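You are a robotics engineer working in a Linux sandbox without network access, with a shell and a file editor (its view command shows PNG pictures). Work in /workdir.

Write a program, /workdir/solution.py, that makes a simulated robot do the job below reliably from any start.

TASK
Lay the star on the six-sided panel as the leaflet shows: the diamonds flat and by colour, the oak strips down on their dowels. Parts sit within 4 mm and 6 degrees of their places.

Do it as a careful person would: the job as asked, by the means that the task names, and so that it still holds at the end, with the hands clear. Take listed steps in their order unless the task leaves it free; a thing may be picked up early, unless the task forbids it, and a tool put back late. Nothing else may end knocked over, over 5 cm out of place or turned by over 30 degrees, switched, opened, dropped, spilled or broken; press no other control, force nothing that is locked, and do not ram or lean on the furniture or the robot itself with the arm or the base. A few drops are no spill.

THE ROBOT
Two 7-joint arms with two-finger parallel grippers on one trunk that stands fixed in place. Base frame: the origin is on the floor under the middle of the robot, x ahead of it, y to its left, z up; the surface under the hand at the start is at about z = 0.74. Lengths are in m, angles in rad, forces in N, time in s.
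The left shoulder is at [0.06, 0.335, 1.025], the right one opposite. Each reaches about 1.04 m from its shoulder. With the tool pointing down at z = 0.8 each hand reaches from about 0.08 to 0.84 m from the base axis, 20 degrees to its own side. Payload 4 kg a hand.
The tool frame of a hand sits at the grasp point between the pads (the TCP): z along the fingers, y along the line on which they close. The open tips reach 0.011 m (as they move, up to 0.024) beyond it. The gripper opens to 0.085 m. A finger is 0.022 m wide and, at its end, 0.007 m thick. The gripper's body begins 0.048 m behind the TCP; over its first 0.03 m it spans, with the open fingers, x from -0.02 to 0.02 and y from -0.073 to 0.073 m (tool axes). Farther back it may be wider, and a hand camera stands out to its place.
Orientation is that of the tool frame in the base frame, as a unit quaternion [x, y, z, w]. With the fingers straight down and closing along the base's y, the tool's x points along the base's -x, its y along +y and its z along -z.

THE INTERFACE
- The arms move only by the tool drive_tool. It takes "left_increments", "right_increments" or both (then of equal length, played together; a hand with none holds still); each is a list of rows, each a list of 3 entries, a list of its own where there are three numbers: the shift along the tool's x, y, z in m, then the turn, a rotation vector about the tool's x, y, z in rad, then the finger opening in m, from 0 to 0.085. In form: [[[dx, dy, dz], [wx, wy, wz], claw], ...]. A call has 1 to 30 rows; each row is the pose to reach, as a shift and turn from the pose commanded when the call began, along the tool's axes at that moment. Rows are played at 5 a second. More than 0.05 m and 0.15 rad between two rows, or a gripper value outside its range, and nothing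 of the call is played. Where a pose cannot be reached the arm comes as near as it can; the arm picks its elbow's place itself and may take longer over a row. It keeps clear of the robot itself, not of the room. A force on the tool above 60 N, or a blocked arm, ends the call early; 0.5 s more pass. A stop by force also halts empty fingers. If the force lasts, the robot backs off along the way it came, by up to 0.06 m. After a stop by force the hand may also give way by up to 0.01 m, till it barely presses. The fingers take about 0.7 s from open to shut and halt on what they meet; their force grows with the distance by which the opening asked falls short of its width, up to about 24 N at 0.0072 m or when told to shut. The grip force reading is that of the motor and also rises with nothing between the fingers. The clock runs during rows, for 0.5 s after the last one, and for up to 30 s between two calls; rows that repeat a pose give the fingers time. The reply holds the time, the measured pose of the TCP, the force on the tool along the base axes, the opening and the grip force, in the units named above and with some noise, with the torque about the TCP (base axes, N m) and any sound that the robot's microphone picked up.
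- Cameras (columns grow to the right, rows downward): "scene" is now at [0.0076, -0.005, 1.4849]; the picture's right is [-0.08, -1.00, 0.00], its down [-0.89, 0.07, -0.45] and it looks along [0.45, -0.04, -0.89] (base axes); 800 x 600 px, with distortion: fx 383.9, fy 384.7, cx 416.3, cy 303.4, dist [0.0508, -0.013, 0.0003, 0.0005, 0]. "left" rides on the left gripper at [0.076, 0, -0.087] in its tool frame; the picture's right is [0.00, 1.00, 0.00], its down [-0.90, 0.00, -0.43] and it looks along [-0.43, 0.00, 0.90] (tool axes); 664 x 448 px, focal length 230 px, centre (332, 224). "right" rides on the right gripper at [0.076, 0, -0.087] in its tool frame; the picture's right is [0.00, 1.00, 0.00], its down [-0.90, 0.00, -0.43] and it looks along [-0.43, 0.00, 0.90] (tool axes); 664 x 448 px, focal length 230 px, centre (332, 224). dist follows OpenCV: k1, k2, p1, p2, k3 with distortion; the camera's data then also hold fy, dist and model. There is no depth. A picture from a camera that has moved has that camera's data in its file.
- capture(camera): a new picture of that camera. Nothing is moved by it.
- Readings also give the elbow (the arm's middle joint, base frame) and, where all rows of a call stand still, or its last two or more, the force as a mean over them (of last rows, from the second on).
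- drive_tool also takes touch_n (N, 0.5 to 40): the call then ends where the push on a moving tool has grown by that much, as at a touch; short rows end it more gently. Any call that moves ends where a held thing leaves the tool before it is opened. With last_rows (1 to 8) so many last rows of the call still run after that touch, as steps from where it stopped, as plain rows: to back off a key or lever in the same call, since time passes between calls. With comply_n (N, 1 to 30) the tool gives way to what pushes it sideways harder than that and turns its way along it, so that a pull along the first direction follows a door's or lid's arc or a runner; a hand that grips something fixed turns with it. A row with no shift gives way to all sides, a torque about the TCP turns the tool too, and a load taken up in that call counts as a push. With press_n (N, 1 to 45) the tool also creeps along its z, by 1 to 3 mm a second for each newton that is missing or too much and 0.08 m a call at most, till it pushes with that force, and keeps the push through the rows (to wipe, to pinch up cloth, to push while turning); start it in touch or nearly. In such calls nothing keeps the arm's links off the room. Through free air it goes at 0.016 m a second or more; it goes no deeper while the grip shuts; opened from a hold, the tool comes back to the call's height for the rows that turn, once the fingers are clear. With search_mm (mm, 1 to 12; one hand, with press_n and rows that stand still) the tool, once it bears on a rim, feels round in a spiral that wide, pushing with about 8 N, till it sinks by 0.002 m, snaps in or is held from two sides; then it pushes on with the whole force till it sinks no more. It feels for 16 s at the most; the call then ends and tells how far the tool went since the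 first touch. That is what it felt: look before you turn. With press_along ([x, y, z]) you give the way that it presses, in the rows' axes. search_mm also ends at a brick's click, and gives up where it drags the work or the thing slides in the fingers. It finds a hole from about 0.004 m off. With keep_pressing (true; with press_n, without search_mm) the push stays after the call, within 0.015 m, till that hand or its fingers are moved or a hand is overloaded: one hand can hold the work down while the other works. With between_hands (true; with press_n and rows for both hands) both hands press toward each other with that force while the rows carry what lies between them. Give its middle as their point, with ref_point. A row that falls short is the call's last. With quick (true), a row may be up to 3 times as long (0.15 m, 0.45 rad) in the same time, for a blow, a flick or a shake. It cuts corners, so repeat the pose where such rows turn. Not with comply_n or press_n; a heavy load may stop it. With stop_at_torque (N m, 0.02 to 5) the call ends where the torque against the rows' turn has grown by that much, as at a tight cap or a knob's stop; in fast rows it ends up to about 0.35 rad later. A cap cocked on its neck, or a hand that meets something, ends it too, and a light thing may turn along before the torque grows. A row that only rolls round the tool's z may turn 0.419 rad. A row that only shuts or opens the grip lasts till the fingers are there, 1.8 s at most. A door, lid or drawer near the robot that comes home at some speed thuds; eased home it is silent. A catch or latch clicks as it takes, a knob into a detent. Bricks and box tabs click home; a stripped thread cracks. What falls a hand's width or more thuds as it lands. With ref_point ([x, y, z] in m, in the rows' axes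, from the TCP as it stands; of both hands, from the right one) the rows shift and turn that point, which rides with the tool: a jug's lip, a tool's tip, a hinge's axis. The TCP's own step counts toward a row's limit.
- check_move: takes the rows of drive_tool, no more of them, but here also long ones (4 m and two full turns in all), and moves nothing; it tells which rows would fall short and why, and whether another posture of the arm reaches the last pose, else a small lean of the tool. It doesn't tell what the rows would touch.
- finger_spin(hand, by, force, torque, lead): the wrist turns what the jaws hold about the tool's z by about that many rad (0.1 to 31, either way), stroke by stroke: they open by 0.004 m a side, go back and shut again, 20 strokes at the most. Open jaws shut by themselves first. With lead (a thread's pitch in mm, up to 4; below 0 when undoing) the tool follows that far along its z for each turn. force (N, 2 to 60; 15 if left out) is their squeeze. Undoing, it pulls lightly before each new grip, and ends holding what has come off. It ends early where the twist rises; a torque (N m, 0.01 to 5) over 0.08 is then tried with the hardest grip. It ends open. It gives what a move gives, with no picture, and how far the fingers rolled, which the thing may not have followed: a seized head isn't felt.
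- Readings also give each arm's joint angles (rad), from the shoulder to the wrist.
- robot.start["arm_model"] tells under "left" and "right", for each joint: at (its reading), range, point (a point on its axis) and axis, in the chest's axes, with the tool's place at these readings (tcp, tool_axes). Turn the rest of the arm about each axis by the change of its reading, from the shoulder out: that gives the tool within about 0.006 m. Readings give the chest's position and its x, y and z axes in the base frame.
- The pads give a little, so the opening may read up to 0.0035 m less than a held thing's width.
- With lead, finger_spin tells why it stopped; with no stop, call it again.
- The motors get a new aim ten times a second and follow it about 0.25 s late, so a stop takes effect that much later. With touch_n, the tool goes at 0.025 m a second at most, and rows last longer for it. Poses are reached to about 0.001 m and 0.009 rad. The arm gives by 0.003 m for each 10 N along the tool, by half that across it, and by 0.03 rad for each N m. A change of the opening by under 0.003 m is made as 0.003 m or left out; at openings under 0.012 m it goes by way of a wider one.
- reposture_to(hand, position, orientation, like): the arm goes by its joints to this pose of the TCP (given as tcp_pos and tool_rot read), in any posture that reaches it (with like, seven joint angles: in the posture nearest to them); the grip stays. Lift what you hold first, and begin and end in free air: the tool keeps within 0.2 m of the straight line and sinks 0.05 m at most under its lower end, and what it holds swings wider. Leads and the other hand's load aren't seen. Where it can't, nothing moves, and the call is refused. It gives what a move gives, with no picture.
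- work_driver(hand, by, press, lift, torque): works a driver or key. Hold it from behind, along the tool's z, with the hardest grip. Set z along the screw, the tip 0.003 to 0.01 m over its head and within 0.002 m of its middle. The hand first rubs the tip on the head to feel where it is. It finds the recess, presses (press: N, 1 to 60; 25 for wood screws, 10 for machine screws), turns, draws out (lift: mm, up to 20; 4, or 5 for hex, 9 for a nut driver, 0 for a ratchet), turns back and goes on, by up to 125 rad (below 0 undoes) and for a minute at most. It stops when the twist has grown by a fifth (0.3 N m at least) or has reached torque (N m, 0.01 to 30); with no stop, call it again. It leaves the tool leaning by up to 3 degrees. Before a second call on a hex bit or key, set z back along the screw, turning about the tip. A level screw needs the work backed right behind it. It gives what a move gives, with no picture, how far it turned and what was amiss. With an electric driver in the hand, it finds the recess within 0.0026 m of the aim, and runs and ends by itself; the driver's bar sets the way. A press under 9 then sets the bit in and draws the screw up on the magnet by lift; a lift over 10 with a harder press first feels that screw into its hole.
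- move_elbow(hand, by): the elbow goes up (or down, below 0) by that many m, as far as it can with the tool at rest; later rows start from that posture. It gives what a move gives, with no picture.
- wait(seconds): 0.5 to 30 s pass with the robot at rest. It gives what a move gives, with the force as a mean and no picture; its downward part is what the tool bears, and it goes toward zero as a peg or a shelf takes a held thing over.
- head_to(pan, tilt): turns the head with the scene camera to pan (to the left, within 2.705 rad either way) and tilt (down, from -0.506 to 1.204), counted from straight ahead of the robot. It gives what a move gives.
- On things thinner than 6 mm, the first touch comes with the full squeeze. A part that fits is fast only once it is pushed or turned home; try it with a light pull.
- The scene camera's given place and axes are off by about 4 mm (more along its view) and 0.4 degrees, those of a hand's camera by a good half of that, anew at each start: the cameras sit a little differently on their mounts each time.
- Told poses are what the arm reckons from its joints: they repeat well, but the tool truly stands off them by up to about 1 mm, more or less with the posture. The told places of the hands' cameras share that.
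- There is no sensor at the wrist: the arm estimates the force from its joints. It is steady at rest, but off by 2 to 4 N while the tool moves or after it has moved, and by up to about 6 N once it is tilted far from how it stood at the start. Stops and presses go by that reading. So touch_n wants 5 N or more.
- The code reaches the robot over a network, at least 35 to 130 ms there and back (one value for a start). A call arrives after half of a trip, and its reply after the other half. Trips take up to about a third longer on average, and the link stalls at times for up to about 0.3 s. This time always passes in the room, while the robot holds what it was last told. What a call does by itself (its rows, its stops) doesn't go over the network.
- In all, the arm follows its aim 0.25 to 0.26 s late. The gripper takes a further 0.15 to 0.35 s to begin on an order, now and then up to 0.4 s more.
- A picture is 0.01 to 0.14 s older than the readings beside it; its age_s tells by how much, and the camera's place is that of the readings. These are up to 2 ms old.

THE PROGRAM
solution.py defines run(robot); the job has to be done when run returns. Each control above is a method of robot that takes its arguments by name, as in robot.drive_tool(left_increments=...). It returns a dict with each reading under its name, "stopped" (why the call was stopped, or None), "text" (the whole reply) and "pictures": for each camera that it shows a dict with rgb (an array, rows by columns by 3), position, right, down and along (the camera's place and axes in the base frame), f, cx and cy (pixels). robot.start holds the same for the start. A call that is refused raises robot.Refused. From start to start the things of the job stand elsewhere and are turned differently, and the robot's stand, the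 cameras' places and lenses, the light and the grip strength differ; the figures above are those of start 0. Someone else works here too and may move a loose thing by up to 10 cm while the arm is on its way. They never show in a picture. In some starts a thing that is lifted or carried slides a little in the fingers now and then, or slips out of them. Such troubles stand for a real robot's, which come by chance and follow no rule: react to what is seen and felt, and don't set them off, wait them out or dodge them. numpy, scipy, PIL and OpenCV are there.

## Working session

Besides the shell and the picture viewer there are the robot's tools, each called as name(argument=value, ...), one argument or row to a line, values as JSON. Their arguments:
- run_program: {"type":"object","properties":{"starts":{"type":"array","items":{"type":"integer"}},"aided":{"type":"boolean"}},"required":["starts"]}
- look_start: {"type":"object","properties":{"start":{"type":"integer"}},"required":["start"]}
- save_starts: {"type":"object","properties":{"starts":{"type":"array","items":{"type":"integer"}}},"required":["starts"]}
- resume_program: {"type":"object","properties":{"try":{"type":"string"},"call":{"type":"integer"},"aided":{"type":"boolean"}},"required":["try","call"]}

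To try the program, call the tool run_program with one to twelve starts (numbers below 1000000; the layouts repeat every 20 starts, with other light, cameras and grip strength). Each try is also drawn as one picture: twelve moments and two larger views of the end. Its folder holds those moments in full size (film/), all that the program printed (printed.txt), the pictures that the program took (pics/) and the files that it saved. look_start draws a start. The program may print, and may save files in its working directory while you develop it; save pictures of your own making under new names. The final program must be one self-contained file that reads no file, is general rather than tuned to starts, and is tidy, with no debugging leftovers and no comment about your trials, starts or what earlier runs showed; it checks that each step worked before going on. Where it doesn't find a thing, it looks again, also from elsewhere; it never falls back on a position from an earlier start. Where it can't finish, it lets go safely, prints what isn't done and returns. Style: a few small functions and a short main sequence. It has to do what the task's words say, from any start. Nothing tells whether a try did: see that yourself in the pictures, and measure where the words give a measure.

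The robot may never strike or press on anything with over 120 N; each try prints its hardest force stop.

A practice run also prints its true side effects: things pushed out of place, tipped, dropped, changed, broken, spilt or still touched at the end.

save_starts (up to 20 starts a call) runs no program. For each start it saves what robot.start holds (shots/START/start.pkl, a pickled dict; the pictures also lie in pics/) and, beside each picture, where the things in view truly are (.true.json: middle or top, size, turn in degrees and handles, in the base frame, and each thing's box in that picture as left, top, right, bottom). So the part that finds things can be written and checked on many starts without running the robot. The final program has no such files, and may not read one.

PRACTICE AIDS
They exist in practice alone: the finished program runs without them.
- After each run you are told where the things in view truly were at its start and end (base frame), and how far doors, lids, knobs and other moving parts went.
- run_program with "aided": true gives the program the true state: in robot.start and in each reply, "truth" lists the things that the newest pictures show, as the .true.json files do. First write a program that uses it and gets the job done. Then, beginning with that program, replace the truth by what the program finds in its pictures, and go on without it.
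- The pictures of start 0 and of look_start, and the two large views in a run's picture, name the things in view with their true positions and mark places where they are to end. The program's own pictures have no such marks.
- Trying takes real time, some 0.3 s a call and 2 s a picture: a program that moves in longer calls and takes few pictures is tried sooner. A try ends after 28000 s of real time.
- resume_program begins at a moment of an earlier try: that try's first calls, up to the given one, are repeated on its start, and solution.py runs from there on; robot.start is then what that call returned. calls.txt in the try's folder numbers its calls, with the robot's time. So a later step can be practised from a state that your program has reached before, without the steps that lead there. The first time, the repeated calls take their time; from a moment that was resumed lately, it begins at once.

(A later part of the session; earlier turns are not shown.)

```bash
cd /workdir; cat src/d_hand.py src/e_job.py
```

```text
# ---------------------------------------------------------------- moving

class Trouble(Exception):
    """A step did not work; the job looks again and retries."""


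class Hand:
    def __init__(self, robot, side):
        self.robot, self.side, self.reply = robot, side, robot.start
        self.sign = 1 if side == "left" else -1
        self.opening, self.mount, self.grey = 0.085, np.eye(4), np.ones(3)

    def read(self, name):
        return np.array(self.reply[f"{self.side}_{name}"])

    @property
    def pose(self):
        pose = frame(*self.read("tcp_pos"))
        pose[:3, :3] = Rotation.from_quat(self.read("tool_rot")).as_matrix()
        return pose

    def heading(self, pose):
        """The way the camera faces, counted within the wrist's one turn of travel."""
        return self.sign * ((self.sign * yaw_of(pose @ DOWN) + 60) % 360 - 60)

    def can_face(self, pose):
        """Whether the wrist has the travel for this pose; it has less far out on the hand's own side."""
        return 135 * max(self.sign * pose[1, 3] - 0.22, 0) - 36 < self.sign * self.heading(pose) < 277

    def path(self, goals, step):
        """Poses along straight lines through the goals, never turning through the wrist's stop."""
        def unwrapped(pose):
            heading = self.heading(pose)
            return np.r_[pose[:3, 3], numbers(frame(rz=-heading) @ pose @ DOWN)[3:], heading]

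        corners, poses = [unwrapped(pose) for pose in (self.pose, *goals)], []
        for start, end in zip(corners, corners[1:]):
            way = end - start
            count = int(max(norm(way[:3]) / step, (norm(way[3:6]) + abs(way[6])) / 7.5)) + 1
            poses += [frame(*p[:3], rz=p[6]) @ frame(0, 0, 0, *p[3:6]) @ DOWN
                      for p in np.linspace(start, end, count + 1)[1:]]
        return poses

    def move(self, *goals, step=0.04, dwell=1, **options):
        """Drives through the goals; False if the hand was stopped or fell short."""
        poses = self.path(goals, step)
        poses += poses[-1:] * dwell
        for chunk in np.array_split(np.array(poses), (len(poses) + 21) // 22):
            rows = [numbers(inv(self.pose) @ pose) for pose in chunk]
            rows = [[row[:3].tolist(), np.radians(row[3:]).tolist(), float(self.opening)] for row in rows]
            self.reply = self.robot.drive_tool(**{f"{self.side}_increments": rows}, **options)
            left_over = numbers(inv(self.pose) @ chunk[-1])
            if self.reply["stopped"] or norm(left_over[:3]) > 0.008 or norm(left_over[3:]) > 3:
                print('   short', self.side, mm(inv(self.pose) @ chunk[-1]), self.read('wrist_force'), self.read('joint angles'), self.reply['stopped'] and self.reply['stopped'][:110])  #DBG
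                return False
        return True

    def grip(self, opening):
        self.opening = opening
        self.move(self.pose, dwell=4)

    def holds(self):
        return self.opening == 0 and self.read("width") > 0.008

    def look(self):
        picture = self.robot.capture(camera=self.side)["pictures"][self.side]
        keep(picture, self)  #DBG
        return View(picture, self.mount, self.grey, self.pose, float(self.read("width")))


# ---------------------------------------------------------------- the work place

KINDS = "oak", "cream", "orange", "teal", "blue"
GRIP_DEPTH = 0.0045     # fingers take a part by its upper rim, so that they stay above its neighbours
HOVER = 0.024           # a carried part's height over the panel
ENTRY = 0.0105          # the height at which it is slid home: over the dowels, beside its neighbours


def strip_at(angle):
    return Part("oak", frame(rz=angle) @ frame(0.0913, 0, THICK / 2, rz=-90))


def star_at(kind, angle):
    return Part(kind, frame(rz=angle) @ frame(0.0415, 0, THICK / 2))


def cream_at(angle):
    return Part("cream", frame(rz=angle) @ frame(0.0719, 0, THICK / 2, rz=90))


# The leaflet's steps 2 to 7, in the panel's frame; angles count to the left from the far side.
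LEAFLET = [
    strip_at(0), strip_at(60), strip_at(-60),
    cream_at(30), cream_at(-30),
    star_at("teal", 0), star_at("orange", 60), star_at("blue", -60),
    cream_at(90), cream_at(-90), star_at("blue", 120), star_at("orange", -120), star_at("teal", 180),
    cream_at(150), cream_at(-150),
    strip_at(120), strip_at(-120), strip_at(180),
]


class Bench:
    """The hands, and what is known of the panel, the parts laid on it and the loose ones."""

    def __init__(self, robot):
        self.hands = [Hand(robot, "left"), Hand(robot, "right")]
        self.home = self.panel = None
        self.laid = {}      # place in the leaflet -> pose on the panel
        self.loose = []

    def built(self, margin=-0.0005, but=None):
        """The panel and its parts as (shape, pose, margin)."""
        return [(PANEL, self.panel, margin)] + [(place.shape, self.panel @ pose, margin)
                                                for place, pose in self.laid.items() if place is not but]

    def clearance(self, points, but=None):
        """How far the points stay from everything known, dowels included."""
        things = [(part.shape, part.pose) for part in self.loose if part is not but]
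        things += [(shape, pose) for shape, pose, _ in self.built()]
        gaps = [shape.distance(pose, points).min() for shape, pose in things]
        dowels = [apply(self.panel @ strip_at(a).pose, [x, 0, -0.003]) for a in range(0, 360, 60) for x in (-0.03, 0.03)]
        return min(*gaps, norm(points[:, None] - np.array(dowels), axis=2).min() - 0.004)

    def above(self, x, y, height, heading):
        """A tool pose pointing down, counted from where the panel first lay."""
        return frame(*self.home[:3, 3] + [x, y, height], rz=heading) @ DOWN


def travel(bench, hand, goal, height=0.075):
    """Up, across and down, turning only well clear of the leaflet."""
    def passing(pose, back):
        pose = pose.copy()
        pose[2, 3] = max(pose[2, 3], bench.home[2, 3] + height)
        pose[0, 3] = min(pose[0, 3], bench.home[0, 3] + 0.09) if back else pose[0, 3]
        return pose

    turning = abs(hand.heading(goal) - hand.heading(hand.pose)) > 25
    stops = [hand.pose]
    for pose in passing(hand.pose, False), passing(hand.pose, turning), passing(goal, turning), passing(goal, False):
        if norm(pose - stops[-1]) > 0.003 and norm(pose - goal) > 0.003:
            stops.append(pose)
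    if not hand.move(*stops[1:], goal, step=0.03 if hand.holds() else 0.045):
        raise Trouble("the hand did not arrive")


def park(bench, hand):
    rest = bench.above(-0.05, hand.sign * 0.42, 0.22, hand.sign * 60)
    if norm(hand.pose - rest) > 0.05:
        travel(bench, hand, rest)


def take_turn(bench, hand):
    for other in bench.hands:
        if other is not hand:
            park(bench, other)
    return hand


# ---------------------------------------------------------------- finding the panel and the parts

def sight_panel(views, centre, half):
    """The rough pose of the panel, or None."""
    found = [item for view in views for item in spot(view, ["panel"], centre, half, cell=0.003)]
    score, _, pose = max(found, key=lambda item: item[0], default=(0, None, None))
    print('panel score', score)  #DBG
    return pose @ frame(z=0) if score > 0.45 else None


def find_panel(robot, bench):
    pictures = list(robot.start["pictures"].values())
    for pan in 0.0, 0.45, -0.45, None:
        bench.home = bench.panel = sight_panel(map(View, pictures), [0.55, 0, 0.76], 0.45)
        if bench.panel is not None or pan is None:
            return bench.panel is not None
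        robot.head_to(pan=pan, tilt=1.0)
        pictures = robot.capture(camera="scene")["pictures"].values()


def calibrate(bench, hand):
    """Learns where the hand's camera really sits, its grey, and the panel's height, from the bare panel."""
    views = []
    for heading in hand.sign * np.array([210, 100, -10]):
        travel(bench, hand, frame(*bench.panel[:3, 3], rz=heading) @ frame(0.04, 0, 0.11) @ DOWN)
        views.append(hand.look())
        hand.opening = 0.0
    travel(bench, hand, frame(*bench.panel[:3, 3], rz=heading) @ frame(z=0.04) @ DOWN)
    if hand.move(hand.pose @ frame(z=0.03), step=0.0015, touch_n=6):
        raise Trouble("the panel was not felt")
    guess = bench.panel.copy()
    guess[2, 3] = hand.pose[2, 3] - tip_reach(0)
    hand.move(hand.pose @ frame(z=-0.04))
    sights = [(view, PANEL, lambda x, told=view.told: inv(told @ frame(*x[6:])) @ guess @ frame(*x[:6]), ())
              for view in views]
    x, fits = fit_edges(sights, [0.01, 0.01, 1e-5, 0.03, 0.03, 3] + [0.004] * 3 + [0.4] * 3, (20, 12, 8, 4, 2, 2))
    print('calibrated', hand.side, mm(guess @ frame(*x[:6])), mm(frame(*x[6:])), fits.mean())  #DBG
    if fits.mean() < 0.6:
        raise Trouble("the panel's outline was not clear")
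    bench.home = bench.panel = guess @ frame(*x[:6])
    hand.mount = frame(*x[6:])
    mat = apply(bench.panel, PANEL.points[PANEL.faces[:, 1] == 7] * [1.17, 1.17, 1])
    grey = np.median(np.concatenate([view.colours(mat, bench.built()) for view in views]), axis=0)
    hand.grey = grey / grey[1]
    print('grey', grey)  #DBG


def track_panel(bench, view, hiders=()):
    """Refits the panel, with the strips on it, in this view. True if it is seen where it was."""
    level = frame(*bench.panel[:2, 3], bench.home[2, 3], rz=yaw_of(bench.panel))
    pieces = [(PANEL, np.eye(4))] + [(STRIP, pose) for place, pose in bench.laid.items() if place.kind == "oak"]
    sights = [(view, shape, lambda x, pose=pose: inv(view.pose) @ level @ frame(*x) @ pose,
               bench.built(-0.0015) + list(hiders)) for shape, pose in pieces]
    x, fits = fit_edges(sights, [0.002, 0.002, 0.0006, 0.1, 0.1, 0.7], (6, 4, 2.5, 2))
    print('  panel', mm(level @ frame(*x)), len(fits), fits.mean().round(2))  #DBG
    if fits.sum() < max(30, 0.5 * len(fits)):
        return False
    bench.panel = level @ frame(*x)
    return True


def note_parts(bench, view, centre, half, rise=0.004):
    """Enters the loose parts that this view shows, their tops about so high over the panel's, and returns them."""
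    fresh = []
    for score, kind, pose in spot(view, KINDS, [*centre, bench.home[2, 3] + rise], half, bench.built(-0.001)):
        part = Part(kind, pose)
        known = [p.pose for p in fresh if p.kind == kind]
        if score > 0.27 and all(apart(pose, other) > 0.03 for other in known):
            fresh.append(part)
            print('   spot', kind, round(float(score), 2), mm(pose)[[0, 1, 5]])  #DBG
    bench.loose = fresh + [old for old in bench.loose
                           if not any(p.kind == old.kind and apart(p.pose, old.pose) < 0.03 for p in fresh)]
    return fresh


def survey(bench, hand, x=0.0, y=0.25):
    """Looks over the hand's side of the table from two places."""
    for ahead in 0.09, -0.04:
        travel(bench, hand, bench.above(x + ahead + 0.04, hand.sign * y, 0.2, hand.sign * 5))
        note_parts(bench, hand.look(), bench.home[:2, 3] + [x + ahead - 0.03, hand.sign * y], 0.26)


# ---------------------------------------------------------------- picking up

def grip_width(kind):
    return THICK if kind == "oak" else 0.0408


def goals_of(place):
    """The poses on the panel that fill this place."""
    return [place.pose] if place.kind == "oak" else [place.pose, place.pose @ frame(rz=180)]


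def choose_grasp(bench, hand, part):
    """The tool pose across the part's upper rim that has room for the fingers and suits the wrist."""
    width = grip_width(part.kind)
    pads = np.concatenate([finger.points for finger in fingers(width + 0.011)[:4]])
    angles, shifts = ((0, 180), (0, 0.015, -0.015)) if part.kind == "oak" else ((30, -30, 150, -150), (0,))
    options = []
    for angle in angles:
        for shift in shifts:
            grasp = part.upright @ frame(shift, 0, THICK / 2 - GRIP_DEPTH + tip_reach(width), rz=angle) @ DOWN
            camera_ahead = apply(grasp, [0.09, 0, -0.087])[0] - bench.home[0, 3]
            cost = (1e3 * max(0.003 - bench.clearance(apply(grasp, pads), part), 0) + 20 * abs(shift)
                    + 40 * max(camera_ahead - 0.17, 0) + abs(hand.heading(grasp) - hand.sign * 80) / 200)
            if hand.can_face(grasp):
                options.append((cost, grasp))
    print('  grasp costs', np.array([o[0] for o in options]))  #DBG
    return min(options, key=lambda option: option[0])[1]


def inspect(bench, hand, part):
    """Finds the part afresh and measures it from two sides, ending with the open fingers just over it."""
    heading = hand.heading(choose_grasp(bench, hand, part))
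    aside = 0.055 * (1 if np.sin(np.radians(heading)) > 0 else -1)
    hand.opening = grip_width(part.kind) + 0.011
    travel(bench, hand, frame(*part.pose[:3, 3], rz=heading) @ frame(0.03, aside, 0.105) @ DOWN)
    views = [hand.look()]
    bench.loose.remove(part)
    fresh = note_parts(bench, views[0], part.pose[:2, 3], 0.15, part.pose[2, 3] + THICK / 2 - bench.home[2, 3])
    rough = min((p for p in fresh if p.kind == part.kind), key=lambda p: apart(p.pose, part.pose), default=None)
    if rough is None or apart(rough.pose, part.pose) > 0.03:
        raise Trouble("the part is not where it was")
    for look_again in True, False:
        found = measure(views, rough, bench.built())
        if found is None:
            raise Trouble("the part could not be made out")
        rough.pose = found.pose
        if look_again:
            travel(bench, hand, choose_grasp(bench, hand, rough) @ frame(z=-0.026), 0.06)
            views.append(hand.look())
    if tilt_of(rough.upright) < 2.5:
        rough.pose = frame(*rough.pose[:3, 3], rz=yaw_of(rough.pose)) @ frame(rx=-rough.roll)
    return rough


def pick(bench, hand, part):
    """Takes the part and returns it as it sits in the tool's frame."""
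    grasp = choose_grasp(bench, hand, part)
    if abs(hand.heading(grasp) - hand.heading(hand.pose)) > 10:
        travel(bench, hand, grasp @ frame(z=-0.026), 0.06)
    hand.move(grasp @ frame(z=-0.014), step=0.01, dwell=0)
    if not hand.move(grasp, step=0.003, touch_n=8):
        raise Trouble("the fingers met something")
    hand.grip(0.0)
    print('  gripped', hand.read('width'), mm(inv(grasp) @ hand.pose))  #DBG
    if abs(hand.read("width") - grip_width(part.kind)) > 0.004:
        raise Trouble("the fingers missed the part")
    bench.loose.remove(part)
    return Part(part.kind, inv(hand.pose) @ part.pose)


def check_hold(hand, view, held):
    """Measures how the part now sits between the pads."""
    part = Part(held.kind, hand.pose @ held.pose)
    pads = hand.pose @ frame(*held.pose[:3, 3])
    trials = []
    for x, z, pitch in (0, 0, 0), (0.005, 0, 0), (-0.005, 0, 0), (0, 0.003, 0), (0, 0, 10), (0, 0, -10):
        start = pads @ frame(x, -held.pose[1, 3], z, ry=pitch)
        sight = view, part.shape, lambda x: inv(view.pose) @ start @ frame(*x) @ inv(pads) @ part.pose, ()
        change, fits = fit_edges([sight], [0.004, 0.0005, 0.002, 0.2, 5, 0.4], (7, 4, 2.5, 2))
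        trials.append((merit(fits), start @ frame(*change) @ inv(pads) @ part.pose))
    part.pose = max(trials, key=lambda trial: trial[0])[1]
    print('  hold', mm(inv(hand.pose) @ part.pose @ inv(held.pose) @ frame(*held.pose[:3, 3])), np.array([t[0] for t in trials]), hand.read('width'))  #DBG
    if not shows(view, part):
        raise Trouble("the part in the fingers could not be made out")
    held.pose = inv(hand.pose) @ part.pose


# ---------------------------------------------------------------- putting down

def release(hand):
    hand.move(hand.pose @ frame(z=-0.001))
    hand.grip(hand.read("width") + 0.007)


def lay(bench, hand, held, place):
    """Lowers the held part a little short of its place, slides it home, and lets go."""
    goal = min(goals_of(place), key=lambda pose: abs(hand.heading(bench.panel @ pose @ inv(held.pose)) - hand.heading(hand.pose))
               + 1e3 * (not hand.can_face(bench.panel @ pose @ inv(held.pose))))
    short = place.pose[:2, 1] if place.kind == "oak" else np.array([-1.0, 0.0])

    def tool(height, back=0.0):
        return bench.panel @ frame(*back * short, height) @ goal @ inv(held.pose)

    travel(bench, hand, tool(HOVER, 0.0025), 0.07)
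    for _ in range(4):
        view = hand.look()
        check_hold(hand, view, held)
        if not track_panel(bench, view, [(held.shape, hand.pose @ held.pose, 0.001)]):
            raise Trouble("the panel is not where it was")
        if tilt_of(tool(0) @ DOWN) > 7 or not 0.001 < tip_reach(grip_width(held.kind)) + THICK / 2 - held.pose[2, 3] < 0.007:
            raise Trouble("the part has slid in the fingers")
        hand.move(tool(HOVER - 0.004, 0.0025), step=0.005, dwell=0)
        if hand.move(tool(ENTRY, 0.0025), tool(ENTRY), step=0.002, touch_n=8):
            print('  entry', mm(inv(bench.panel @ goal) @ hand.pose @ held.pose))  #DBG
            hand.move(tool(-0.002), step=0.0012, touch_n=6)
        height = (inv(bench.panel @ goal) @ hand.pose @ held.pose)[2, 3]
        print('  down', mm(inv(bench.panel @ goal) @ hand.pose @ held.pose), hand.read('wrist_force'))  #DBG
        if height < DOWEL_HEIGHT - 0.0013:
            release(hand)
            return goal
        hand.move(hand.pose @ frame(z=-0.004), tool(HOVER, 0.0025), step=0.006)
    raise Trouble("the part would not go down")


def press_down(bench, hand, place):
    """Presses a strip home with the shut fingers; the height of the touch tells whether it is down."""
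    top = bench.panel @ frame(*place.pose[:2, 3], THICK + tip_reach(0), rz=hand.heading(hand.pose) - yaw_of(bench.panel)) @ DOWN
    hand.move(top @ frame(z=-0.014), step=0.01)
    hand.grip(0.0)
    hand.move(top @ frame(z=0.004), step=0.0015, touch_n=10)
    proud = hand.pose[2, 3] - top[2, 3]
    print('  pressed', round(proud * 1e3, 2))  #DBG
    return abs(proud) < 0.0015


def check_place(bench, view, place):
    """The part's pose on the panel as this view shows it, or None if it is not seen there."""
    hiders = bench.built(but=place)
    spread = np.array([0.002, 0.002, 0.001, 2, 2, 2])
    pose, _ = best_fit([view], place.shape, [bench.panel @ place.pose], spread, hiders, 4)
    print('  placed', place.kind, mm(inv(bench.panel @ place.pose) @ pose))  #DBG
    return inv(bench.panel) @ pose if shows(view, Part(place.kind, pose), hiders) else None


def sits_right(place, pose, within=0.0025):
    if pose is None:
        return False
    off = numbers(inv(place.pose) @ pose)
    return norm(off[:2]) < within and abs(off[2]) < 0.002 and norm(off[3:5]) < 4 and abs(off[5]) < 4


def set_aside(bench, hand, held):
    """Stands the held part on the roomiest spot of the board and returns it as it lies there."""
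    roll = Part(held.kind, hand.pose @ held.pose).roll
    seat = held.pose @ frame(rx=roll)
    over = frame(*inv(seat)[:3, 3], rz=yaw_of(inv(seat) @ DOWN))
    options = []
    for x in np.arange(-0.11, 0.101, 0.02):
        for y in np.arange(0.2, 0.341, 0.02):
            for heading in 0, 90:
                spot_pose = bench.above(x, hand.sign * y, -0.004, hand.sign * heading) @ DOWN @ frame(rz=-yaw_of(over))
                room = bench.clearance(apply(spot_pose, held.shape.points * [1, 2, 1]))
                options.append((min(room, 0.04) - 0.02 * apart(spot_pose, hand.pose) + 1e-5 * heading, spot_pose))
    target = max(options, key=lambda option: option[0])[1]
    travel(bench, hand, target @ frame(z=0.02) @ inv(seat), 0.07)
    hand.move(target @ frame(z=-0.012) @ inv(seat), step=0.002, touch_n=6)
    part = Part(held.kind, hand.pose @ held.pose)
    release(hand)
    bench.loose.append(part)
    return part


def tip_over(hand, strip):
    """With the strip between the open fingers, rolls it a quarter turn towards its holes with one pad."""
    base = strip.upright if (inv(strip.upright) @ strip.pose)[1, 2] < 0.5 else strip.upright @ frame(rz=180)
    turn = 0 if base[:3, 0] @ hand.pose[:3, 0] < 0 else 180
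    opening = 0.05
    touch = -THICK / 2, THICK / 2 - 0.0035

    def tool(angle, back=0.0):
        pivot = np.array([0, THICK / 2, -THICK / 2])
        pad = pivot + apply(frame(rx=-angle), np.array([0, *touch]) - pivot)
        return base @ frame(*pad + [0, opening / 2 - back, tip_reach(opening)], rz=turn) @ DOWN

    hand.grip(opening)
    hand.move(tool(0, 0.003), step=0.005)
    hand.move(*map(tool, range(0, 66, 5)), step=0.005)
    strip.pose = base @ frame(y=THICK, rx=-90) @ inv(base) @ strip.pose
```

```bash
cd /workdir; cat src/f_main.py src/dev.py build.sh dbg.py lib0.py sheet.py
```

```text
# ---------------------------------------------------------------- the job

def nearest_part(bench, kind, tries):
    """The handiest loose part of this kind, looking over the table again if none is known."""
    for x, y in (0, 0.25), (0, 0.08), (-0.08, 0.42), (0.06, 0.42), (None, None):
        parts = [part for part in bench.loose if part.kind == kind]
        if parts:
            return min(parts, key=lambda part: apart(part.pose, bench.panel) + (part.roll != 0))
        if x is not None:
            for hand in bench.hands:
                survey(bench, take_turn(bench, hand), x, y)
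    return None


def fill(bench, place):
    """One attempt to bring a part to its place."""
    part = nearest_part(bench, place.kind, 0)
    if part is None:
        raise Trouble("no such part is in sight")
    hand = take_turn(bench, bench.hands[int(part.pose[1, 3] < bench.home[1, 3])])
    held = None
    try:
        part = inspect(bench, hand, part)
        held = pick(bench, hand, part)
        if part.roll:
            tip_over(hand, set_aside(bench, hand, held))
            return False
        lay(bench, hand, held, place)
    except Trouble:
        if held is not None and hand.holds():
            set_aside(bench, hand, held)
        elif held is not None:
            bench.loose.append(Part(held.kind, frame(*hand.pose[:2, 3], bench.home[2, 3] - 0.004)))
        else:
            hand.grip(0.06)
        raise
    down = place.kind != "oak" or press_down(bench, hand, place)
    hand.opening = 0.085
    hand.move(hand.pose @ frame(z=-0.03), hand.pose @ frame(-0.025, 0, -0.05))
    view = hand.look()
    track_panel(bench, view, [(place.shape, bench.panel @ place.pose, -0.0005)])
    pose = check_place(bench, view, place)
    if down and sits_right(place, pose):
        bench.laid[place] = pose
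    else:
        bench.loose.append(Part(place.kind, bench.panel @ (place.pose if pose is None else pose)))
    return place in bench.laid


def run(robot):
    bench = Bench(robot)
    if not find_panel(robot, bench):
        print("Nothing is done: the panel was not found.")
        return
    for hand in bench.hands:
        calibrate(bench, take_turn(bench, hand))
        survey(bench, hand)
    for place in LEAFLET:
        for attempt in range(6):
            print('PLACE', LEAFLET.index(place), place.kind, 'attempt', attempt, 't', max(h.reply['time_s'] for h in bench.hands), 'view', len(KEPT), 'cpu', round(time.process_time()))  #DBG
            try:
                if fill(bench, place):
                    break
            except Trouble as trouble:
                print(f"{place.kind}: {trouble}")
        else:
            break
    for hand in bench.hands:
        park(bench, hand)
    print('laid', len(bench.laid))


import pickle, time
np.set_printoptions(precision=2, suppress=True, linewidth=170)
KEPT = []
def mm(T): return numbers(T) * [1e3, 1e3, 1e3, 1, 1, 1]
def keep(picture, hand):
    KEPT.append(({k: v for k, v in picture.items() if k != 'rgb'}, hand.mount, hand.grey, hand.pose, float(hand.read('width')), hand.side))
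    print('  view', len(KEPT) - 1, hand.side)
    pickle.dump(KEPT, open('views.pkl', 'wb'))
cd /workdir
cat src/[a-f]_*.py src/dev.py > lib.py
if [ "$1" = final ]; then cat src/[a-f]_*.py | grep -v '#DBG$' > solution.py; else cp lib.py solution.py; fi
python3 -c "import solution"
import cv2, numpy as np
from sheet import sheet
def crop(view, shape, pose, k=5, pad=12, dots=True, size=None):
    A=lambda P: P@pose[:3,:3].T+pose[:3,3]
    uv=view.project(A(shape.corners)); lo=np.maximum(uv.min(0)-pad,0).astype(int); hi=np.minimum(uv.max(0)+pad,view.rgb.shape[1::-1]).astype(int)
    if (hi-lo).min()<3: return np.zeros((10,10,3),np.uint8)
    if size: k=size/max(hi-lo)
    im=cv2.resize(view.rgb[lo[1]:hi[1],lo[0]:hi[0],::-1],None,fx=k,fy=k,interpolation=cv2.INTER_CUBIC)
    eye=(np.linalg.inv(pose)@view.pose)[:3,3]; vis=((shape.normals@eye-shape.offsets)[shape.faces]>0).any(1)
    if dots:
        for p in view.project(A(shape.points[vis])): cv2.circle(im,tuple(((p-lo+.5)*k).astype(int)),1,(255,0,255),-1)
    return im
import pickle, json, numpy as np, cv2
def project(pic, P):
    d=np.asarray(P,float)-pic['position']
    z=d@pic['along']; x=(d@pic['right'])/z; y=(d@pic['down'])/z
    if 'dist' in pic and pic['dist'] is not None:
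        k1,k2,p1,p2,k3=pic['dist']; r2=x*x+y*y; g=1+k1*r2+k2*r2*r2+k3*r2**3
        x,y=x*g+2*p1*x*y+p2*(r2+2*x*x), y*g+p1*(r2+2*y*y)+2*p2*x*y
    return np.stack([pic['cx']+pic['f']*x, pic['cy']+pic.get('fy',pic['f'])*y],-1)
def ortho(pic,z,x0,x1,y0,y1,res):
    xs=np.arange(x1,x0,-res); ys=np.arange(y1,y0,-res)
    X,Y=np.meshgrid(xs,ys,indexing='ij')
    uv=project(pic,np.stack([X,Y,np.full_like(X,z)],-1)).astype(np.float32)
    return cv2.remap(pic['rgb'],uv[...,0]-0.5,uv[...,1]-0.5,cv2.INTER_CUBIC)
def load(i): return pickle.load(open(f'shots/{i}/start.pkl','rb'))
def truth(i,c='scene'): return json.load(open(f'shots/{i}/pics/000_{c}.true.json'))['things']
import sys, cv2, numpy as np
def sheet(ims,out,cols=2,scale=1.0):
    ims=[cv2.resize(i,None,fx=scale,fy=scale,interpolation=cv2.INTER_CUBIC if scale>1 else cv2.INTER_AREA) for i in ims]
    h=max(i.shape[0] for i in ims); w=max(i.shape[1] for i in ims); rows=(len(ims)+cols-1)//cols
    W=np.zeros((rows*h,cols*w,3),np.uint8)
    for k,i in enumerate(ims): W[(k//cols)*h:(k//cols)*h+i.shape[0],(k%cols)*w:(k%cols)*w+i.shape[1]]=i
    cv2.imwrite(out,W)
if __name__=='__main__':
    ims=[]
    for f in sys.argv[4:]:
        i=cv2.imread(f); cv2.putText(i,f.split('/')[-1],(5,15),0,0.5,(0,0,255),1); ims.append(i)
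    sheet(ims,sys.argv[1],int(sys.argv[2]),float(sys.argv[3]))
```

```bash
cd /workdir; cat runs/006_start6/printed.txt | cut -c1-200
```

```text
panel score 0.79207236
  view 0 left
  view 1 left
  view 2 left
   short left [ 0.05  0.46 14.2  -0.   -0.   -0.  ] [-0.4  0.8  0.8] [ 0.49  1.02 -0.59  1.25  0.58  1.04  2.17] stopped in row 15 (left hand): the force on the tool changed by as much as was asked; t
calibrated left [486.32 -75.67 760.3    0.     0.     0.04] [-0.27  2.36  5.83  0.14  0.12  0.08] 0.982262069131981
grey [90.11 88.61 85.55]
  view 3 left
   spot cream 0.73 [498.32 102.33  60.  ]
   spot cream 0.71 [508.32 212.33 -90.  ]
   spot blue 0.66 [510.32 340.33  40.  ]
   spot oak 0.59 [620.32 158.33  25.  ]
   spot oak 0.57 [636.32  42.33 -90.  ]
   spot oak 0.49 [640.32 282.33  60.  ]
  view 4 left
   spot orange 0.78 [436.32 232.33 -75.  ]
   spot cream 0.76 [498.32 102.33  60.  ]
   spot cream 0.74 [508.32 212.33 -90.  ]
   spot orange 0.68 [364.32 108.33  20.  ]
   spot blue 0.64 [508.32 340.33  40.  ]
   spot cream 0.57 [344.32 292.33   5.  ]
  view 5 right
  view 6 right
  view 7 right
   short right [ 0.97  0.03 14.2   0.   -0.    0.  ] [-0.1  0.6  2.2] [-0.02  1.04 -1.02  1.64  1.    1.07  2.  ] stopped in row 14 (right hand): the force on the tool changed by as much as was asked;
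calibrated right [484.83 -78.4  760.6   -0.     0.    -0.23] [ 0.55  1.1   0.84 -0.05 -0.02 -0.03] 0.9604540554306754
grey [94.28 93.03 90.03]
  view 8 right
   spot oak 0.71 [ 570.83 -362.4   -90.  ]
   spot oak 0.69 [ 638.83 -280.4   -55.  ]
   spot teal 0.69 [ 490.83 -272.4    -5.  ]
   spot oak 0.61 [ 614.83 -432.4   -90.  ]
   spot blue 0.41 [ 462.83 -364.4    15.  ]
   spot cream 0.39 [ 448.83 -476.4    10.  ]
  view 9 right
   spot cream 0.75 [ 448.83 -476.4    10.  ]
   spot teal 0.75 [ 352.83 -460.4    80.  ]
   spot teal 0.74 [ 488.83 -274.4    -5.  ]
   spot blue 0.69 [ 460.83 -364.4    15.  ]
   spot cream 0.66 [ 342.83 -314.4   -65.  ]
   spot oak 0.46 [ 566.83 -364.4   -85.  ]
   spot cream 0.4 [ 342.83 -164.4    85.  ]
PLACE 0 oak attempt 0 t 62.1 view 10 cpu 11
  grasp costs [0.95 1.25 1.25 0.05 0.35 0.35]
  view 10 left
   spot oak 0.62 [636.32  40.33 -90.  ]
   spot cream 0.32 [498.32 100.33  60.  ]
   holes [[None], [np.float32(-0.041089535)]]
  measure oak [640.94  41.51 753.17   8.55  -2.25 -93.1 ] roll 0 fit 99 0.8
   shows oak 99 0.78 62 1.0
  grasp costs [0.93 1.23 1.23 0.03 0.33 0.33]
  view 11 left
   holes [[None, None], [np.float32(-0.03856939), np.float32(-0.01736328)]]
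  measure oak [639.38  42.05 755.17   0.73   0.7  -94.15] roll 0 fit 203 0.76
   shows oak 116 0.72 62 1.0
   shows oak 87 0.84 62 1.0
  grasp costs [0.93 1.23 1.23 0.03 0.33 0.33]
  gripped 0.0161 [-0.66 -0.08  0.17 -0.24  0.09 -0.18]
  view 12 left
  hold [ 0.38 -1.57 25.79 -0.03  1.13 -0.46] [25.59 -0.95 32.44  8.29 29.85  3.15] 0.0161
   shows oak 74 0.78 62 1.0
  panel [487.78 -76.21 761.     0.03   0.06   0.  ] 81 0.91
  entry [ 0.53  0.2  11.6   0.11 -0.1   0.12]
   short left [-0.61  0.55 10.11 -0.19 -0.02  0.12] [-0.2 -0.5  1.8] [ 0.57  1.09 -0.27  0.86  0.27  1.23  0.78] stopped in row 8 (left hand): the force on the tool changed by as much as was asked; th
  down [ 0.79  0.64  8.1   0.19 -0.02  0.12] [-0.2 -0.5  1.8]
  view 13 left
  hold [ 0.5  -1.44 25.46 -0.05  0.75 -0.3 ] [25.64 -0.74 13.91 25.1  29.39 -0.01] 0.0161
   shows oak 75 0.75 62 1.0
  panel [488.1  -76.3  761.29   0.03   0.07   0.03] 79 0.9
  entry [-0.18  0.34  9.87  0.08  0.29 -0.09]
   short left [ 0.19  0.62 10.86 -0.24 -0.03 -0.09] [0.7 1.2 0.4] [ 0.58  1.1  -0.27  0.84  0.27  1.25  0.78] stopped in row 6 (left hand): the force on the tool changed by as much as was asked; the c
  down [ 0.16  0.72  8.87  0.24 -0.03 -0.1 ] [0.7 1.2 0.4]
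  view 14 left
  hold [ 0.9  -1.18 25.55 -0.03  0.14 -0.19] [21.12  1.31  9.09 17.93 -3.68 -2.27] 0.0161
   shows oak 76 0.64 62 1.0
  panel [488.36 -76.58 761.32   0.03   0.08   0.02] 74 0.88
  entry [-0.04  0.49 11.25  0.22 -0.18  0.1 ]
   short left [ 0.54  0.5  10.33 -0.21 -0.18  0.1 ] [-0.1  0.3  1.8] [ 0.58  1.1  -0.27  0.84  0.27  1.25  0.78] stopped in row 7 (left hand): the force on the tool changed by as much as was asked; th
  down [-0.14  0.59  8.35  0.22 -0.18  0.1 ] [-0.1  0.3  1.8]
  view 15 left
  hold [ 0.7  -1.02 28.17 -0.02 -2.72 -0.34] [12.96 -0.07  3.44 15.69 -5.16 -2.71] 0.0161
   shows oak 74 0.56 62 1.0
  panel [488.63 -76.4  761.29   0.03   0.08   0.04] 74 0.88
  entry [-0.38  0.23  9.99  0.37 -0.54 -0.22]
   short left [-0.01  0.15  6.88 -0.05  0.27 -0.06] [-0.8  0.9 -0.2] [ 0.55  1.08 -0.28  0.89  0.26  1.2   0.81] stopped in row 10 (left hand): the force on the tool changed by as much as was asked; t
  down [-0.18  0.18  4.87  0.06  0.27 -0.06] [-0.8  0.9 -0.2]
   short left [-0.34  0.41  6.84  0.08 -0.03 -0.  ] [ 0.1 -0.2 -0.3] [ 0.56  1.09 -0.28  0.87  0.26  1.22  0.8 ] stopped in row 11 (left hand): the force on the tool changed by as much as was asked; t
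  pressed 2.83
  view 16 left
  panel [486.77 -76.17 760.44   0.03   0.03   0.02] 93 0.96
  placed oak [-0.09 -0.29 -0.66 -2.44  1.39 -0.02]
   shows oak 62 0.93 62 1.0
PLACE 0 oak attempt 1 t 117.6 view 17 cpu 12
  grasp costs [0.95 1.25 1.25 0.05 0.35 0.35]
  view 17 left
   spot oak 0.66 [577.79 -76.05 -90.  ]
   holes [[None], [np.float32(-0.044796884)]]
  measure oak [578.1  -75.83 767.59  -0.19   1.83 -89.79] roll 0 fit 101 0.84
   shows oak 95 0.85 62 1.0
  grasp costs [0.95 1.25 1.25 0.05 0.35 0.35]
  view 18 left
   holes [[None, None], [np.float32(-0.044832706), np.float32(-0.035942078)]]
  measure oak [578.37 -75.83 767.18   0.67   1.24 -89.92] roll 0 fit 161 0.85
   shows oak 81 0.84 62 1.0
   shows oak 78 0.87 62 1.0
  grasp costs [0.95 1.25 1.25 0.05 0.35 0.35]
  gripped 0.0161 [ 0.27  0.07  0.38 -0.24 -0.24 -0.25]
  view 19 left
  hold [-0.47 -1.52 25.6  -0.03  1.43 -0.59] [23.39 -3.07 26.73 -1.27 19.62 -2.13] 0.0161
   shows oak 74 0.74 62 1.0
  panel [489.44 -75.8  761.03   0.04   0.07   0.32] 78 0.91
  entry [-0.36  0.09  9.79 -0.12 -0.17 -0.14]
   short left [ 0.08 -0.1   8.7   0.03 -0.09 -0.14] [0.4 1.2 0.1] [ 0.58  1.1  -0.26  0.84  0.27  1.25  0.78] stopped in row 7 (left hand): the force on the tool changed by as much as was asked; the c
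  down [ 0.2  -0.08  6.7  -0.04 -0.09 -0.14] [0.4 1.2 0.1]
  pressed -0.42
  view 20 left
  panel [488.99 -75.89 760.26   0.03   0.03   0.22] 88 0.96
  placed oak [ 0.22 -0.16 -0.76 -0.45  1.48 -0.18]
   shows oak 62 0.91 62 1.0
PLACE 1 oak attempt 0 t 145.8 view 21 cpu 14
  grasp costs [0.12 0.42 0.42 2.2  2.84 2.16]
  view 21 right
   spot oak 0.69 [ 638.83 -280.4   -55.  ]
   spot oak 0.55 [ 570.83 -362.4   -90.  ]
   holes [[None], [np.float32(-0.014037967)]]
  measure oak [ 640.24 -279.54  754.57    1.39   -1.83  -55.76] roll 0 fit 99 0.91
   shows oak 99 0.91 62 1.0
  grasp costs [0.12 0.42 0.42 2.04 2.68 2.01]
  view 22 right
   holes [[None, None], [np.float32(-0.013915777), np.float32(-0.023879707)]]
  measure oak [ 639.99 -279.54  755.31    2.28   -1.47  -55.6 ] roll 0 fit 186 0.85
   shows oak 99 0.91 62 1.0
   shows oak 87 0.8 62 0.99
  grasp costs [0.12 0.42 0.42 2.04 2.68 2.  ]
  gripped 0.0161 [ 0.32 -0.06  0.68  0.39 -0.04  0.18]
  view 23 right
  hold [-0.52 -0.07 29.06  0.03 -2.73 -0.11] [20.59  9.87 12.04 21.98 19.48  9.22] 0.0161
   shows oak 71 0.66 62 0.94
  panel [486.77 -77.96 760.26   0.02   0.01  -0.09] 83 0.95
  entry [ 0.03 -0.19 10.17  0.1  -0.05  0.23]
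  down [-0.2  -0.17 -0.42 -0.21  0.23  0.23] [-0.5 -0.8  3.7]
  pressed 0.13
  view 24 right
  panel [485.89 -78.21 760.63  -0.01  -0.01  -0.11] 147 0.88
  placed oak [-0.25 -0.43  0.53  0.09  1.9  -0.05]
   shows oak 62 0.83 62 1.0
PLACE 2 oak attempt 0 t 181.2 view 25 cpu 15
  grasp costs [0.28 0.57 0.57 2.51 3.35 2.26]
  view 25 left
   spot oak 0.56 [620.32 158.33  25.  ]
   spot cream 0.47 [508.32 212.33 -90.  ]
   holes [[None], [np.float32(-0.005165875)]]
  measure oak [619.97 157.33 754.28   0.41  -1.97  24.51] roll 0 fit 101 0.86
   shows oak 101 0.85 62 0.97
  grasp costs [0.28 0.58 0.58 2.36 3.2  2.11]
  view 26 left
   holes [[None, None], [np.float32(-0.0064150095), np.float32(-0.0684576)]]
  measure oak [620.07 157.92 755.7    0.82   0.05  23.94] roll 0 fit 188 0.82
   shows oak 101 0.8 62 0.97
   shows oak 87 0.85 62 1.0
  grasp costs [0.28 0.58 0.58 2.52 3.37 2.27]
  gripped 0.0161 [-0.19  0.11  0.7   0.05 -0.22 -0.3 ]
  view 27 left
  hold [ 4.18 -0.29 26.36  0.01  0.32 -0.4 ] [23.89 30.88  5.48 17.49 21.48 13.27] 0.0161
   shows oak 71 0.79 62 0.68
  panel [487.45 -76.14 760.29  -0.01  -0.03   0.2 ] 212 0.57
  entry [-0.26 -0.38 10.25  0.16 -0.22  0.17]
   short left [ 0.14 -0.79  3.87  0.14 -0.14 -0.2 ] [-1.7  1.5  0.3] [ 0.89  1.13  0.27  0.78 -0.27  1.26 -1.21] stopped in row 12 (left hand): the force on the tool changed by as much as was asked; t
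  down [ 0.06  0.86  1.88  0.14  0.14 -0.19] [-1.7  1.5  0.3]
  pressed 0.37
  view 28 left
  panel [488.33 -76.49 760.69  -0.01   0.01   0.47] 224 0.57
  placed oak [ 0.94  0.18 -1.33  0.82 -1.25 -0.45]
   shows oak 62 0.94 62 0.98
PLACE 3 cream attempt 0 t 220.8 view 29 cpu 17
  grasp costs [0.82 0.23 0.07]
  view 29 right
   spot cream 0.74 [ 340.83 -162.4    85.  ]
  measure cream [ 340.63 -162.92  757.99   -0.73    0.77   83.24] roll 0 fit 114 0.91
   shows cream 114 0.91 60 1.0
  grasp costs [0.83 0.23 0.07]
  view 30 right
  measure cream [ 340.66 -162.86  757.44   -0.59    0.16   83.31] roll 0 fit 205 0.86
   shows cream 114 0.89 60 1.0
   shows cream 91 0.85 60 1.0
  grasp costs [0.83 0.23 0.07]
  gripped 0.0 [-0.12  1.19 -4.45 -0.13 -0.19 -0.1 ]
cream: the fingers missed the part
PLACE 3 cream attempt 1 t 240.0 view 31 cpu 18
  grasp costs [0.83 0.23 0.07]
  view 31 right
   spot cream 0.74 [ 332.66 -164.86   85.  ]
  measure cream [ 334.01 -164.28  757.5    -1.1     1.64   82.51] roll 0 fit 114 0.86
   shows cream 114 0.86 60 1.0
  grasp costs [0.84 0.24 0.06]
  view 32 right
  measure cream [ 334.02 -164.24  757.05   -0.67    0.68   82.7 ] roll 0 fit 205 0.83
   shows cream 114 0.85 60 1.0
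   shows cream 91 0.85 60 1.0
  grasp costs [0.84 0.24 0.06]
   short right [-1.4  -2.9   4.38  0.41 -0.    0.25] [1.3 0.4 0.4] [ 0.07  0.62 -0.65  2.24  0.8   0.52  0.62] stopped in row 3 (right hand): the held thing left the tool; the commanded pose is now th
  gripped 0.0 [ 0.96  3.53 -5.04 -0.48 -0.1   0.02]
cream: the fingers missed the part
PLACE 3 cream attempt 2 t 251.5 view 33 cpu 19
  grasp costs [0.05 0.25 0.65 0.95]
  view 33 left
   spot cream 0.68 [498.32 102.33  60.  ]
   spot orange 0.45 [436.32 224.33 -75.  ]
   spot orange 0.41 [364.32 108.33  20.  ]
  measure cream [498.41 101.77 756.23   0.64   0.21  58.63] roll 0 fit 91 0.92
   shows cream 91 0.91 60 1.0
  grasp costs [0.04 0.26 0.64 0.94]
  view 34 left
  measure cream [498.4  101.76 756.25   0.63   0.23  58.61] roll 0 fit 182 0.46
   shows cream 91 0.91 60 1.0
   shows cream 91 0.0 60 0.0
cream: the part could not be made out
PLACE 3 cream attempt 3 t 261.4 view 35 cpu 20
  grasp costs [0.84 0.24 0.06]
  view 35 right
   spot cream 0.71 [ 324.02 -166.24   85.  ]
  measure cream [ 323.64 -166.2   756.95   -0.27    2.11   86.39] roll 0 fit 114 0.91
   shows cream 114 0.9 60 1.0
  grasp costs [0.82 0.22 0.08]
  view 36 right
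  measure cream [ 323.64 -166.21  756.38   -0.35    2.07   86.39] roll 0 fit 205 0.86
   shows cream 114 0.89 60 1.0
   shows cream 91 0.86 60 1.0
  grasp costs [0.82 0.22 0.08]
  gripped 0.0409 [ 0.16 -0.97 -0.51  0.02  0.26  0.32]
  view 37 right
  hold [ 0.31 -0.39 26.37  0.02  1.97  0.05] [33.76  1.77 11.28 33.31 33.98 26.09] 0.0409
   shows cream 71 0.83 60 1.0
  panel [486.34 -78.82 760.67   0.03   0.01   0.2 ] 153 0.72
  entry [ 0.01  0.34 10.05  0.13  0.08 -0.2 ]
   short right [ 0.26  0.08  5.95 -0.05 -0.02 -0.2 ] [0.5 0.4 1.3] [ 0.13  1.02 -0.84  1.37  0.83  1.1   1.5 ] stopped in row 10 (right hand): the force on the tool changed by as much as was asked; th
  down [-0.11  0.05  3.95  0.04  0.   -0.2 ] [0.5 0.4 1.3]
  view 38 right
  panel [486.53 -78.6  760.64  -0.01  -0.02   0.14] 292 0.75
  placed cream [-1.02 -0.3  -1.58 -0.4   0.7  -0.67]
   shows cream 76 0.95 60 1.0
PLACE 4 cream attempt 0 t 287.4 view 39 cpu 21
  grasp costs [0.04 0.26 0.64 0.94]
  view 39 left
   spot cream 0.67 [566.41 103.77  55.  ]
   spot orange 0.46 [434.41 223.77 -75.  ]
   spot orange 0.43 [364.41 107.77  20.  ]
cream: the part is not where it was
PLACE 4 cream attempt 1 t 295.6 view 40 cpu 22
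  grasp costs [0.03 0.28 0.62 0.93]
  view 40 left
   spot cream 0.72 [508.41 211.77 -90.  ]
   spot cream 0.67 [566.41 103.77  55.  ]
  measure cream [566.47 103.36 756.55   1.04   0.31  57.35] roll 0 fit 91 0.94
   shows cream 91 0.93 60 1.0
  grasp costs [0.04 0.26 0.64 0.94]
  view 41 left
  measure cream [566.8  103.42 755.73   0.63   0.06  57.24] roll 0 fit 182 0.9
   shows cream 91 0.91 60 1.0
   shows cream 91 0.89 60 1.0
  grasp costs [0.04 0.26 0.64 0.94]
  gripped 0.0409 [ 0.5  -0.52 -0.56 -0.   -0.16  0.16]
  view 42 left
  hold [-0.54 -1.73 27.44 -0.01 -1.58  0.03] [27.97 13.49 -9.88 28.46 28.9  29.45] 0.0409
   shows cream 76 0.74 60 1.0
  panel [488.72 -76.63 760.88  -0.02   0.01   0.54] 256 0.7
  entry [ 0.11 -0.35 11.08 -0.06  0.27 -0.09]
   short left [ 0.06  0.3   5.08  0.    0.3  -0.09] [0.2 0.6 1.2] [ 0.65  1.07 -0.21  0.91  0.18  1.16  0.74] stopped in row 11 (left hand): the force on the tool changed by as much as was asked; the 
  down [ 0.41 -0.12  3.08  0.15 -0.26 -0.09] [0.2 0.6 1.2]
  view 43 left
  panel [488.66 -77.03 760.71  -0.01   0.03   0.79] 307 0.65
  placed cream [ 0.33  0.   -1.99 -0.65 -3.35 -0.4 ]
   shows cream 74 0.86 60 1.0
PLACE 5 teal attempt 0 t 318.3 view 44 cpu 23
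  grasp costs [0.53 0.23 0.68 0.38]
  view 44 right
   spot blue 0.73 [ 460.83 -364.4    15.  ]
   spot teal 0.72 [ 488.83 -274.4    -5.  ]
   spot oak 0.29 [ 570.83 -364.4   -90.  ]
  measure teal [ 489.82 -273.38  756.95    0.51   -0.46   -6.43] roll 0 fit 91 0.95
   shows teal 91 0.95 60 1.0
  grasp costs [0.52 0.22 0.68 0.38]
  view 45 right
  measure teal [ 489.71 -273.41  756.73    0.42   -0.63   -6.42] roll 0 fit 182 0.86
   shows teal 91 0.94 60 1.0
   shows teal 91 0.8 60 1.0
  grasp costs [0.52 0.22 0.68 0.38]
  gripped 0.0409 [ 0.34 -0.23 -0.36  0.47 -0.03 -0.06]
   short right [ 4.38 12.43 10.62 -0.09  0.02 -0.4 ] [ 1.2 -1.4  0.5] [ 0.01  0.93 -0.88  1.5   0.77  1.1   1.57] stopped in row 9 (right hand): the held thing left the tool; the commanded pose is now
teal: the hand did not arrive
PLACE 5 teal attempt 1 t 333.9 view 46 cpu 24
  grasp costs [11.07  2.    2.4  10.87]
  view 46 right
   spot teal 0.52 [ 495.  -145.4   -5. ]
teal: the part is not where it was
PLACE 5 teal attempt 2 t 338.3 view 47 cpu 24
  grasp costs [9.11 3.05 3.5  8.96]
  view 47 right
   spot teal 0.42 [ 497.  -139.4    5. ]
  measure teal [ 492.09 -140.99  750.37   -6.8     9.85   -0.5 ] roll 0 fit 25 0.86
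   shows teal 26 0.83 18 1.0
  grasp costs [9.9  8.95 9.36 9.71]
  view 48 right
  measure teal [ 495.55 -141.09  749.49   11.42    8.85   -4.53] roll 0 fit 48 0.57
   shows teal 24 0.85 14 1.0
   shows teal 24 0.25 14 1.0
teal: the part could not be made out
PLACE 5 teal attempt 3 t 344.4 view 49 cpu 25
  grasp costs [9.9  8.95 9.36 9.71]
  view 49 right
teal: the part is not where it was
PLACE 5 teal attempt 4 t 348.7 view 50 cpu 26
  grasp costs [0.85 0.25 0.05]
  view 50 right
   spot teal 0.75 [ 352.83 -462.4    80.  ]
   spot cream 0.73 [ 448.83 -478.4    10.  ]
   spot blue 0.7 [ 460.83 -366.4    15.  ]
  measure teal [ 353.37 -463.66  755.35   -1.28    0.42   78.14] roll 0 fit 114 0.95
   shows teal 114 0.95 60 1.0
  grasp costs [0.86 0.26 0.04]
  view 51 right
  measure teal [ 353.13 -463.64  755.6    -0.94   -0.38   78.32] roll 0 fit 205 0.92
   shows teal 114 0.94 60 1.0
   shows teal 91 0.94 60 1.0
  grasp costs [0.86 0.26 0.04]
  gripped 0.0409 [-0.39  0.68 -0.69 -0.11 -0.35  0.09]
   short right [ 59.25 -24.33  10.67   0.18   0.04  12.11] [ 0.6 -0.1 -0.8] [ 0.15  0.71 -0.43  1.67  0.38  0.86  0.01] stopped in row 15 (right hand): the held thing left the tool; the commanded pose
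teal: the hand did not arrive
PLACE 5 teal attempt 5 t 371.9 view 52 cpu 27
  grasp costs [0.95 0.35 0.05]
  view 52 right
   spot cream 0.68 [ 339.16 -318.04  -65.  ]
   spot oak 0.46 [ 567.16 -362.04  -90.  ]
   spot teal 0.31 [ 463.16 -192.04   25.  ]
teal: the part is not where it was
laid 5
```

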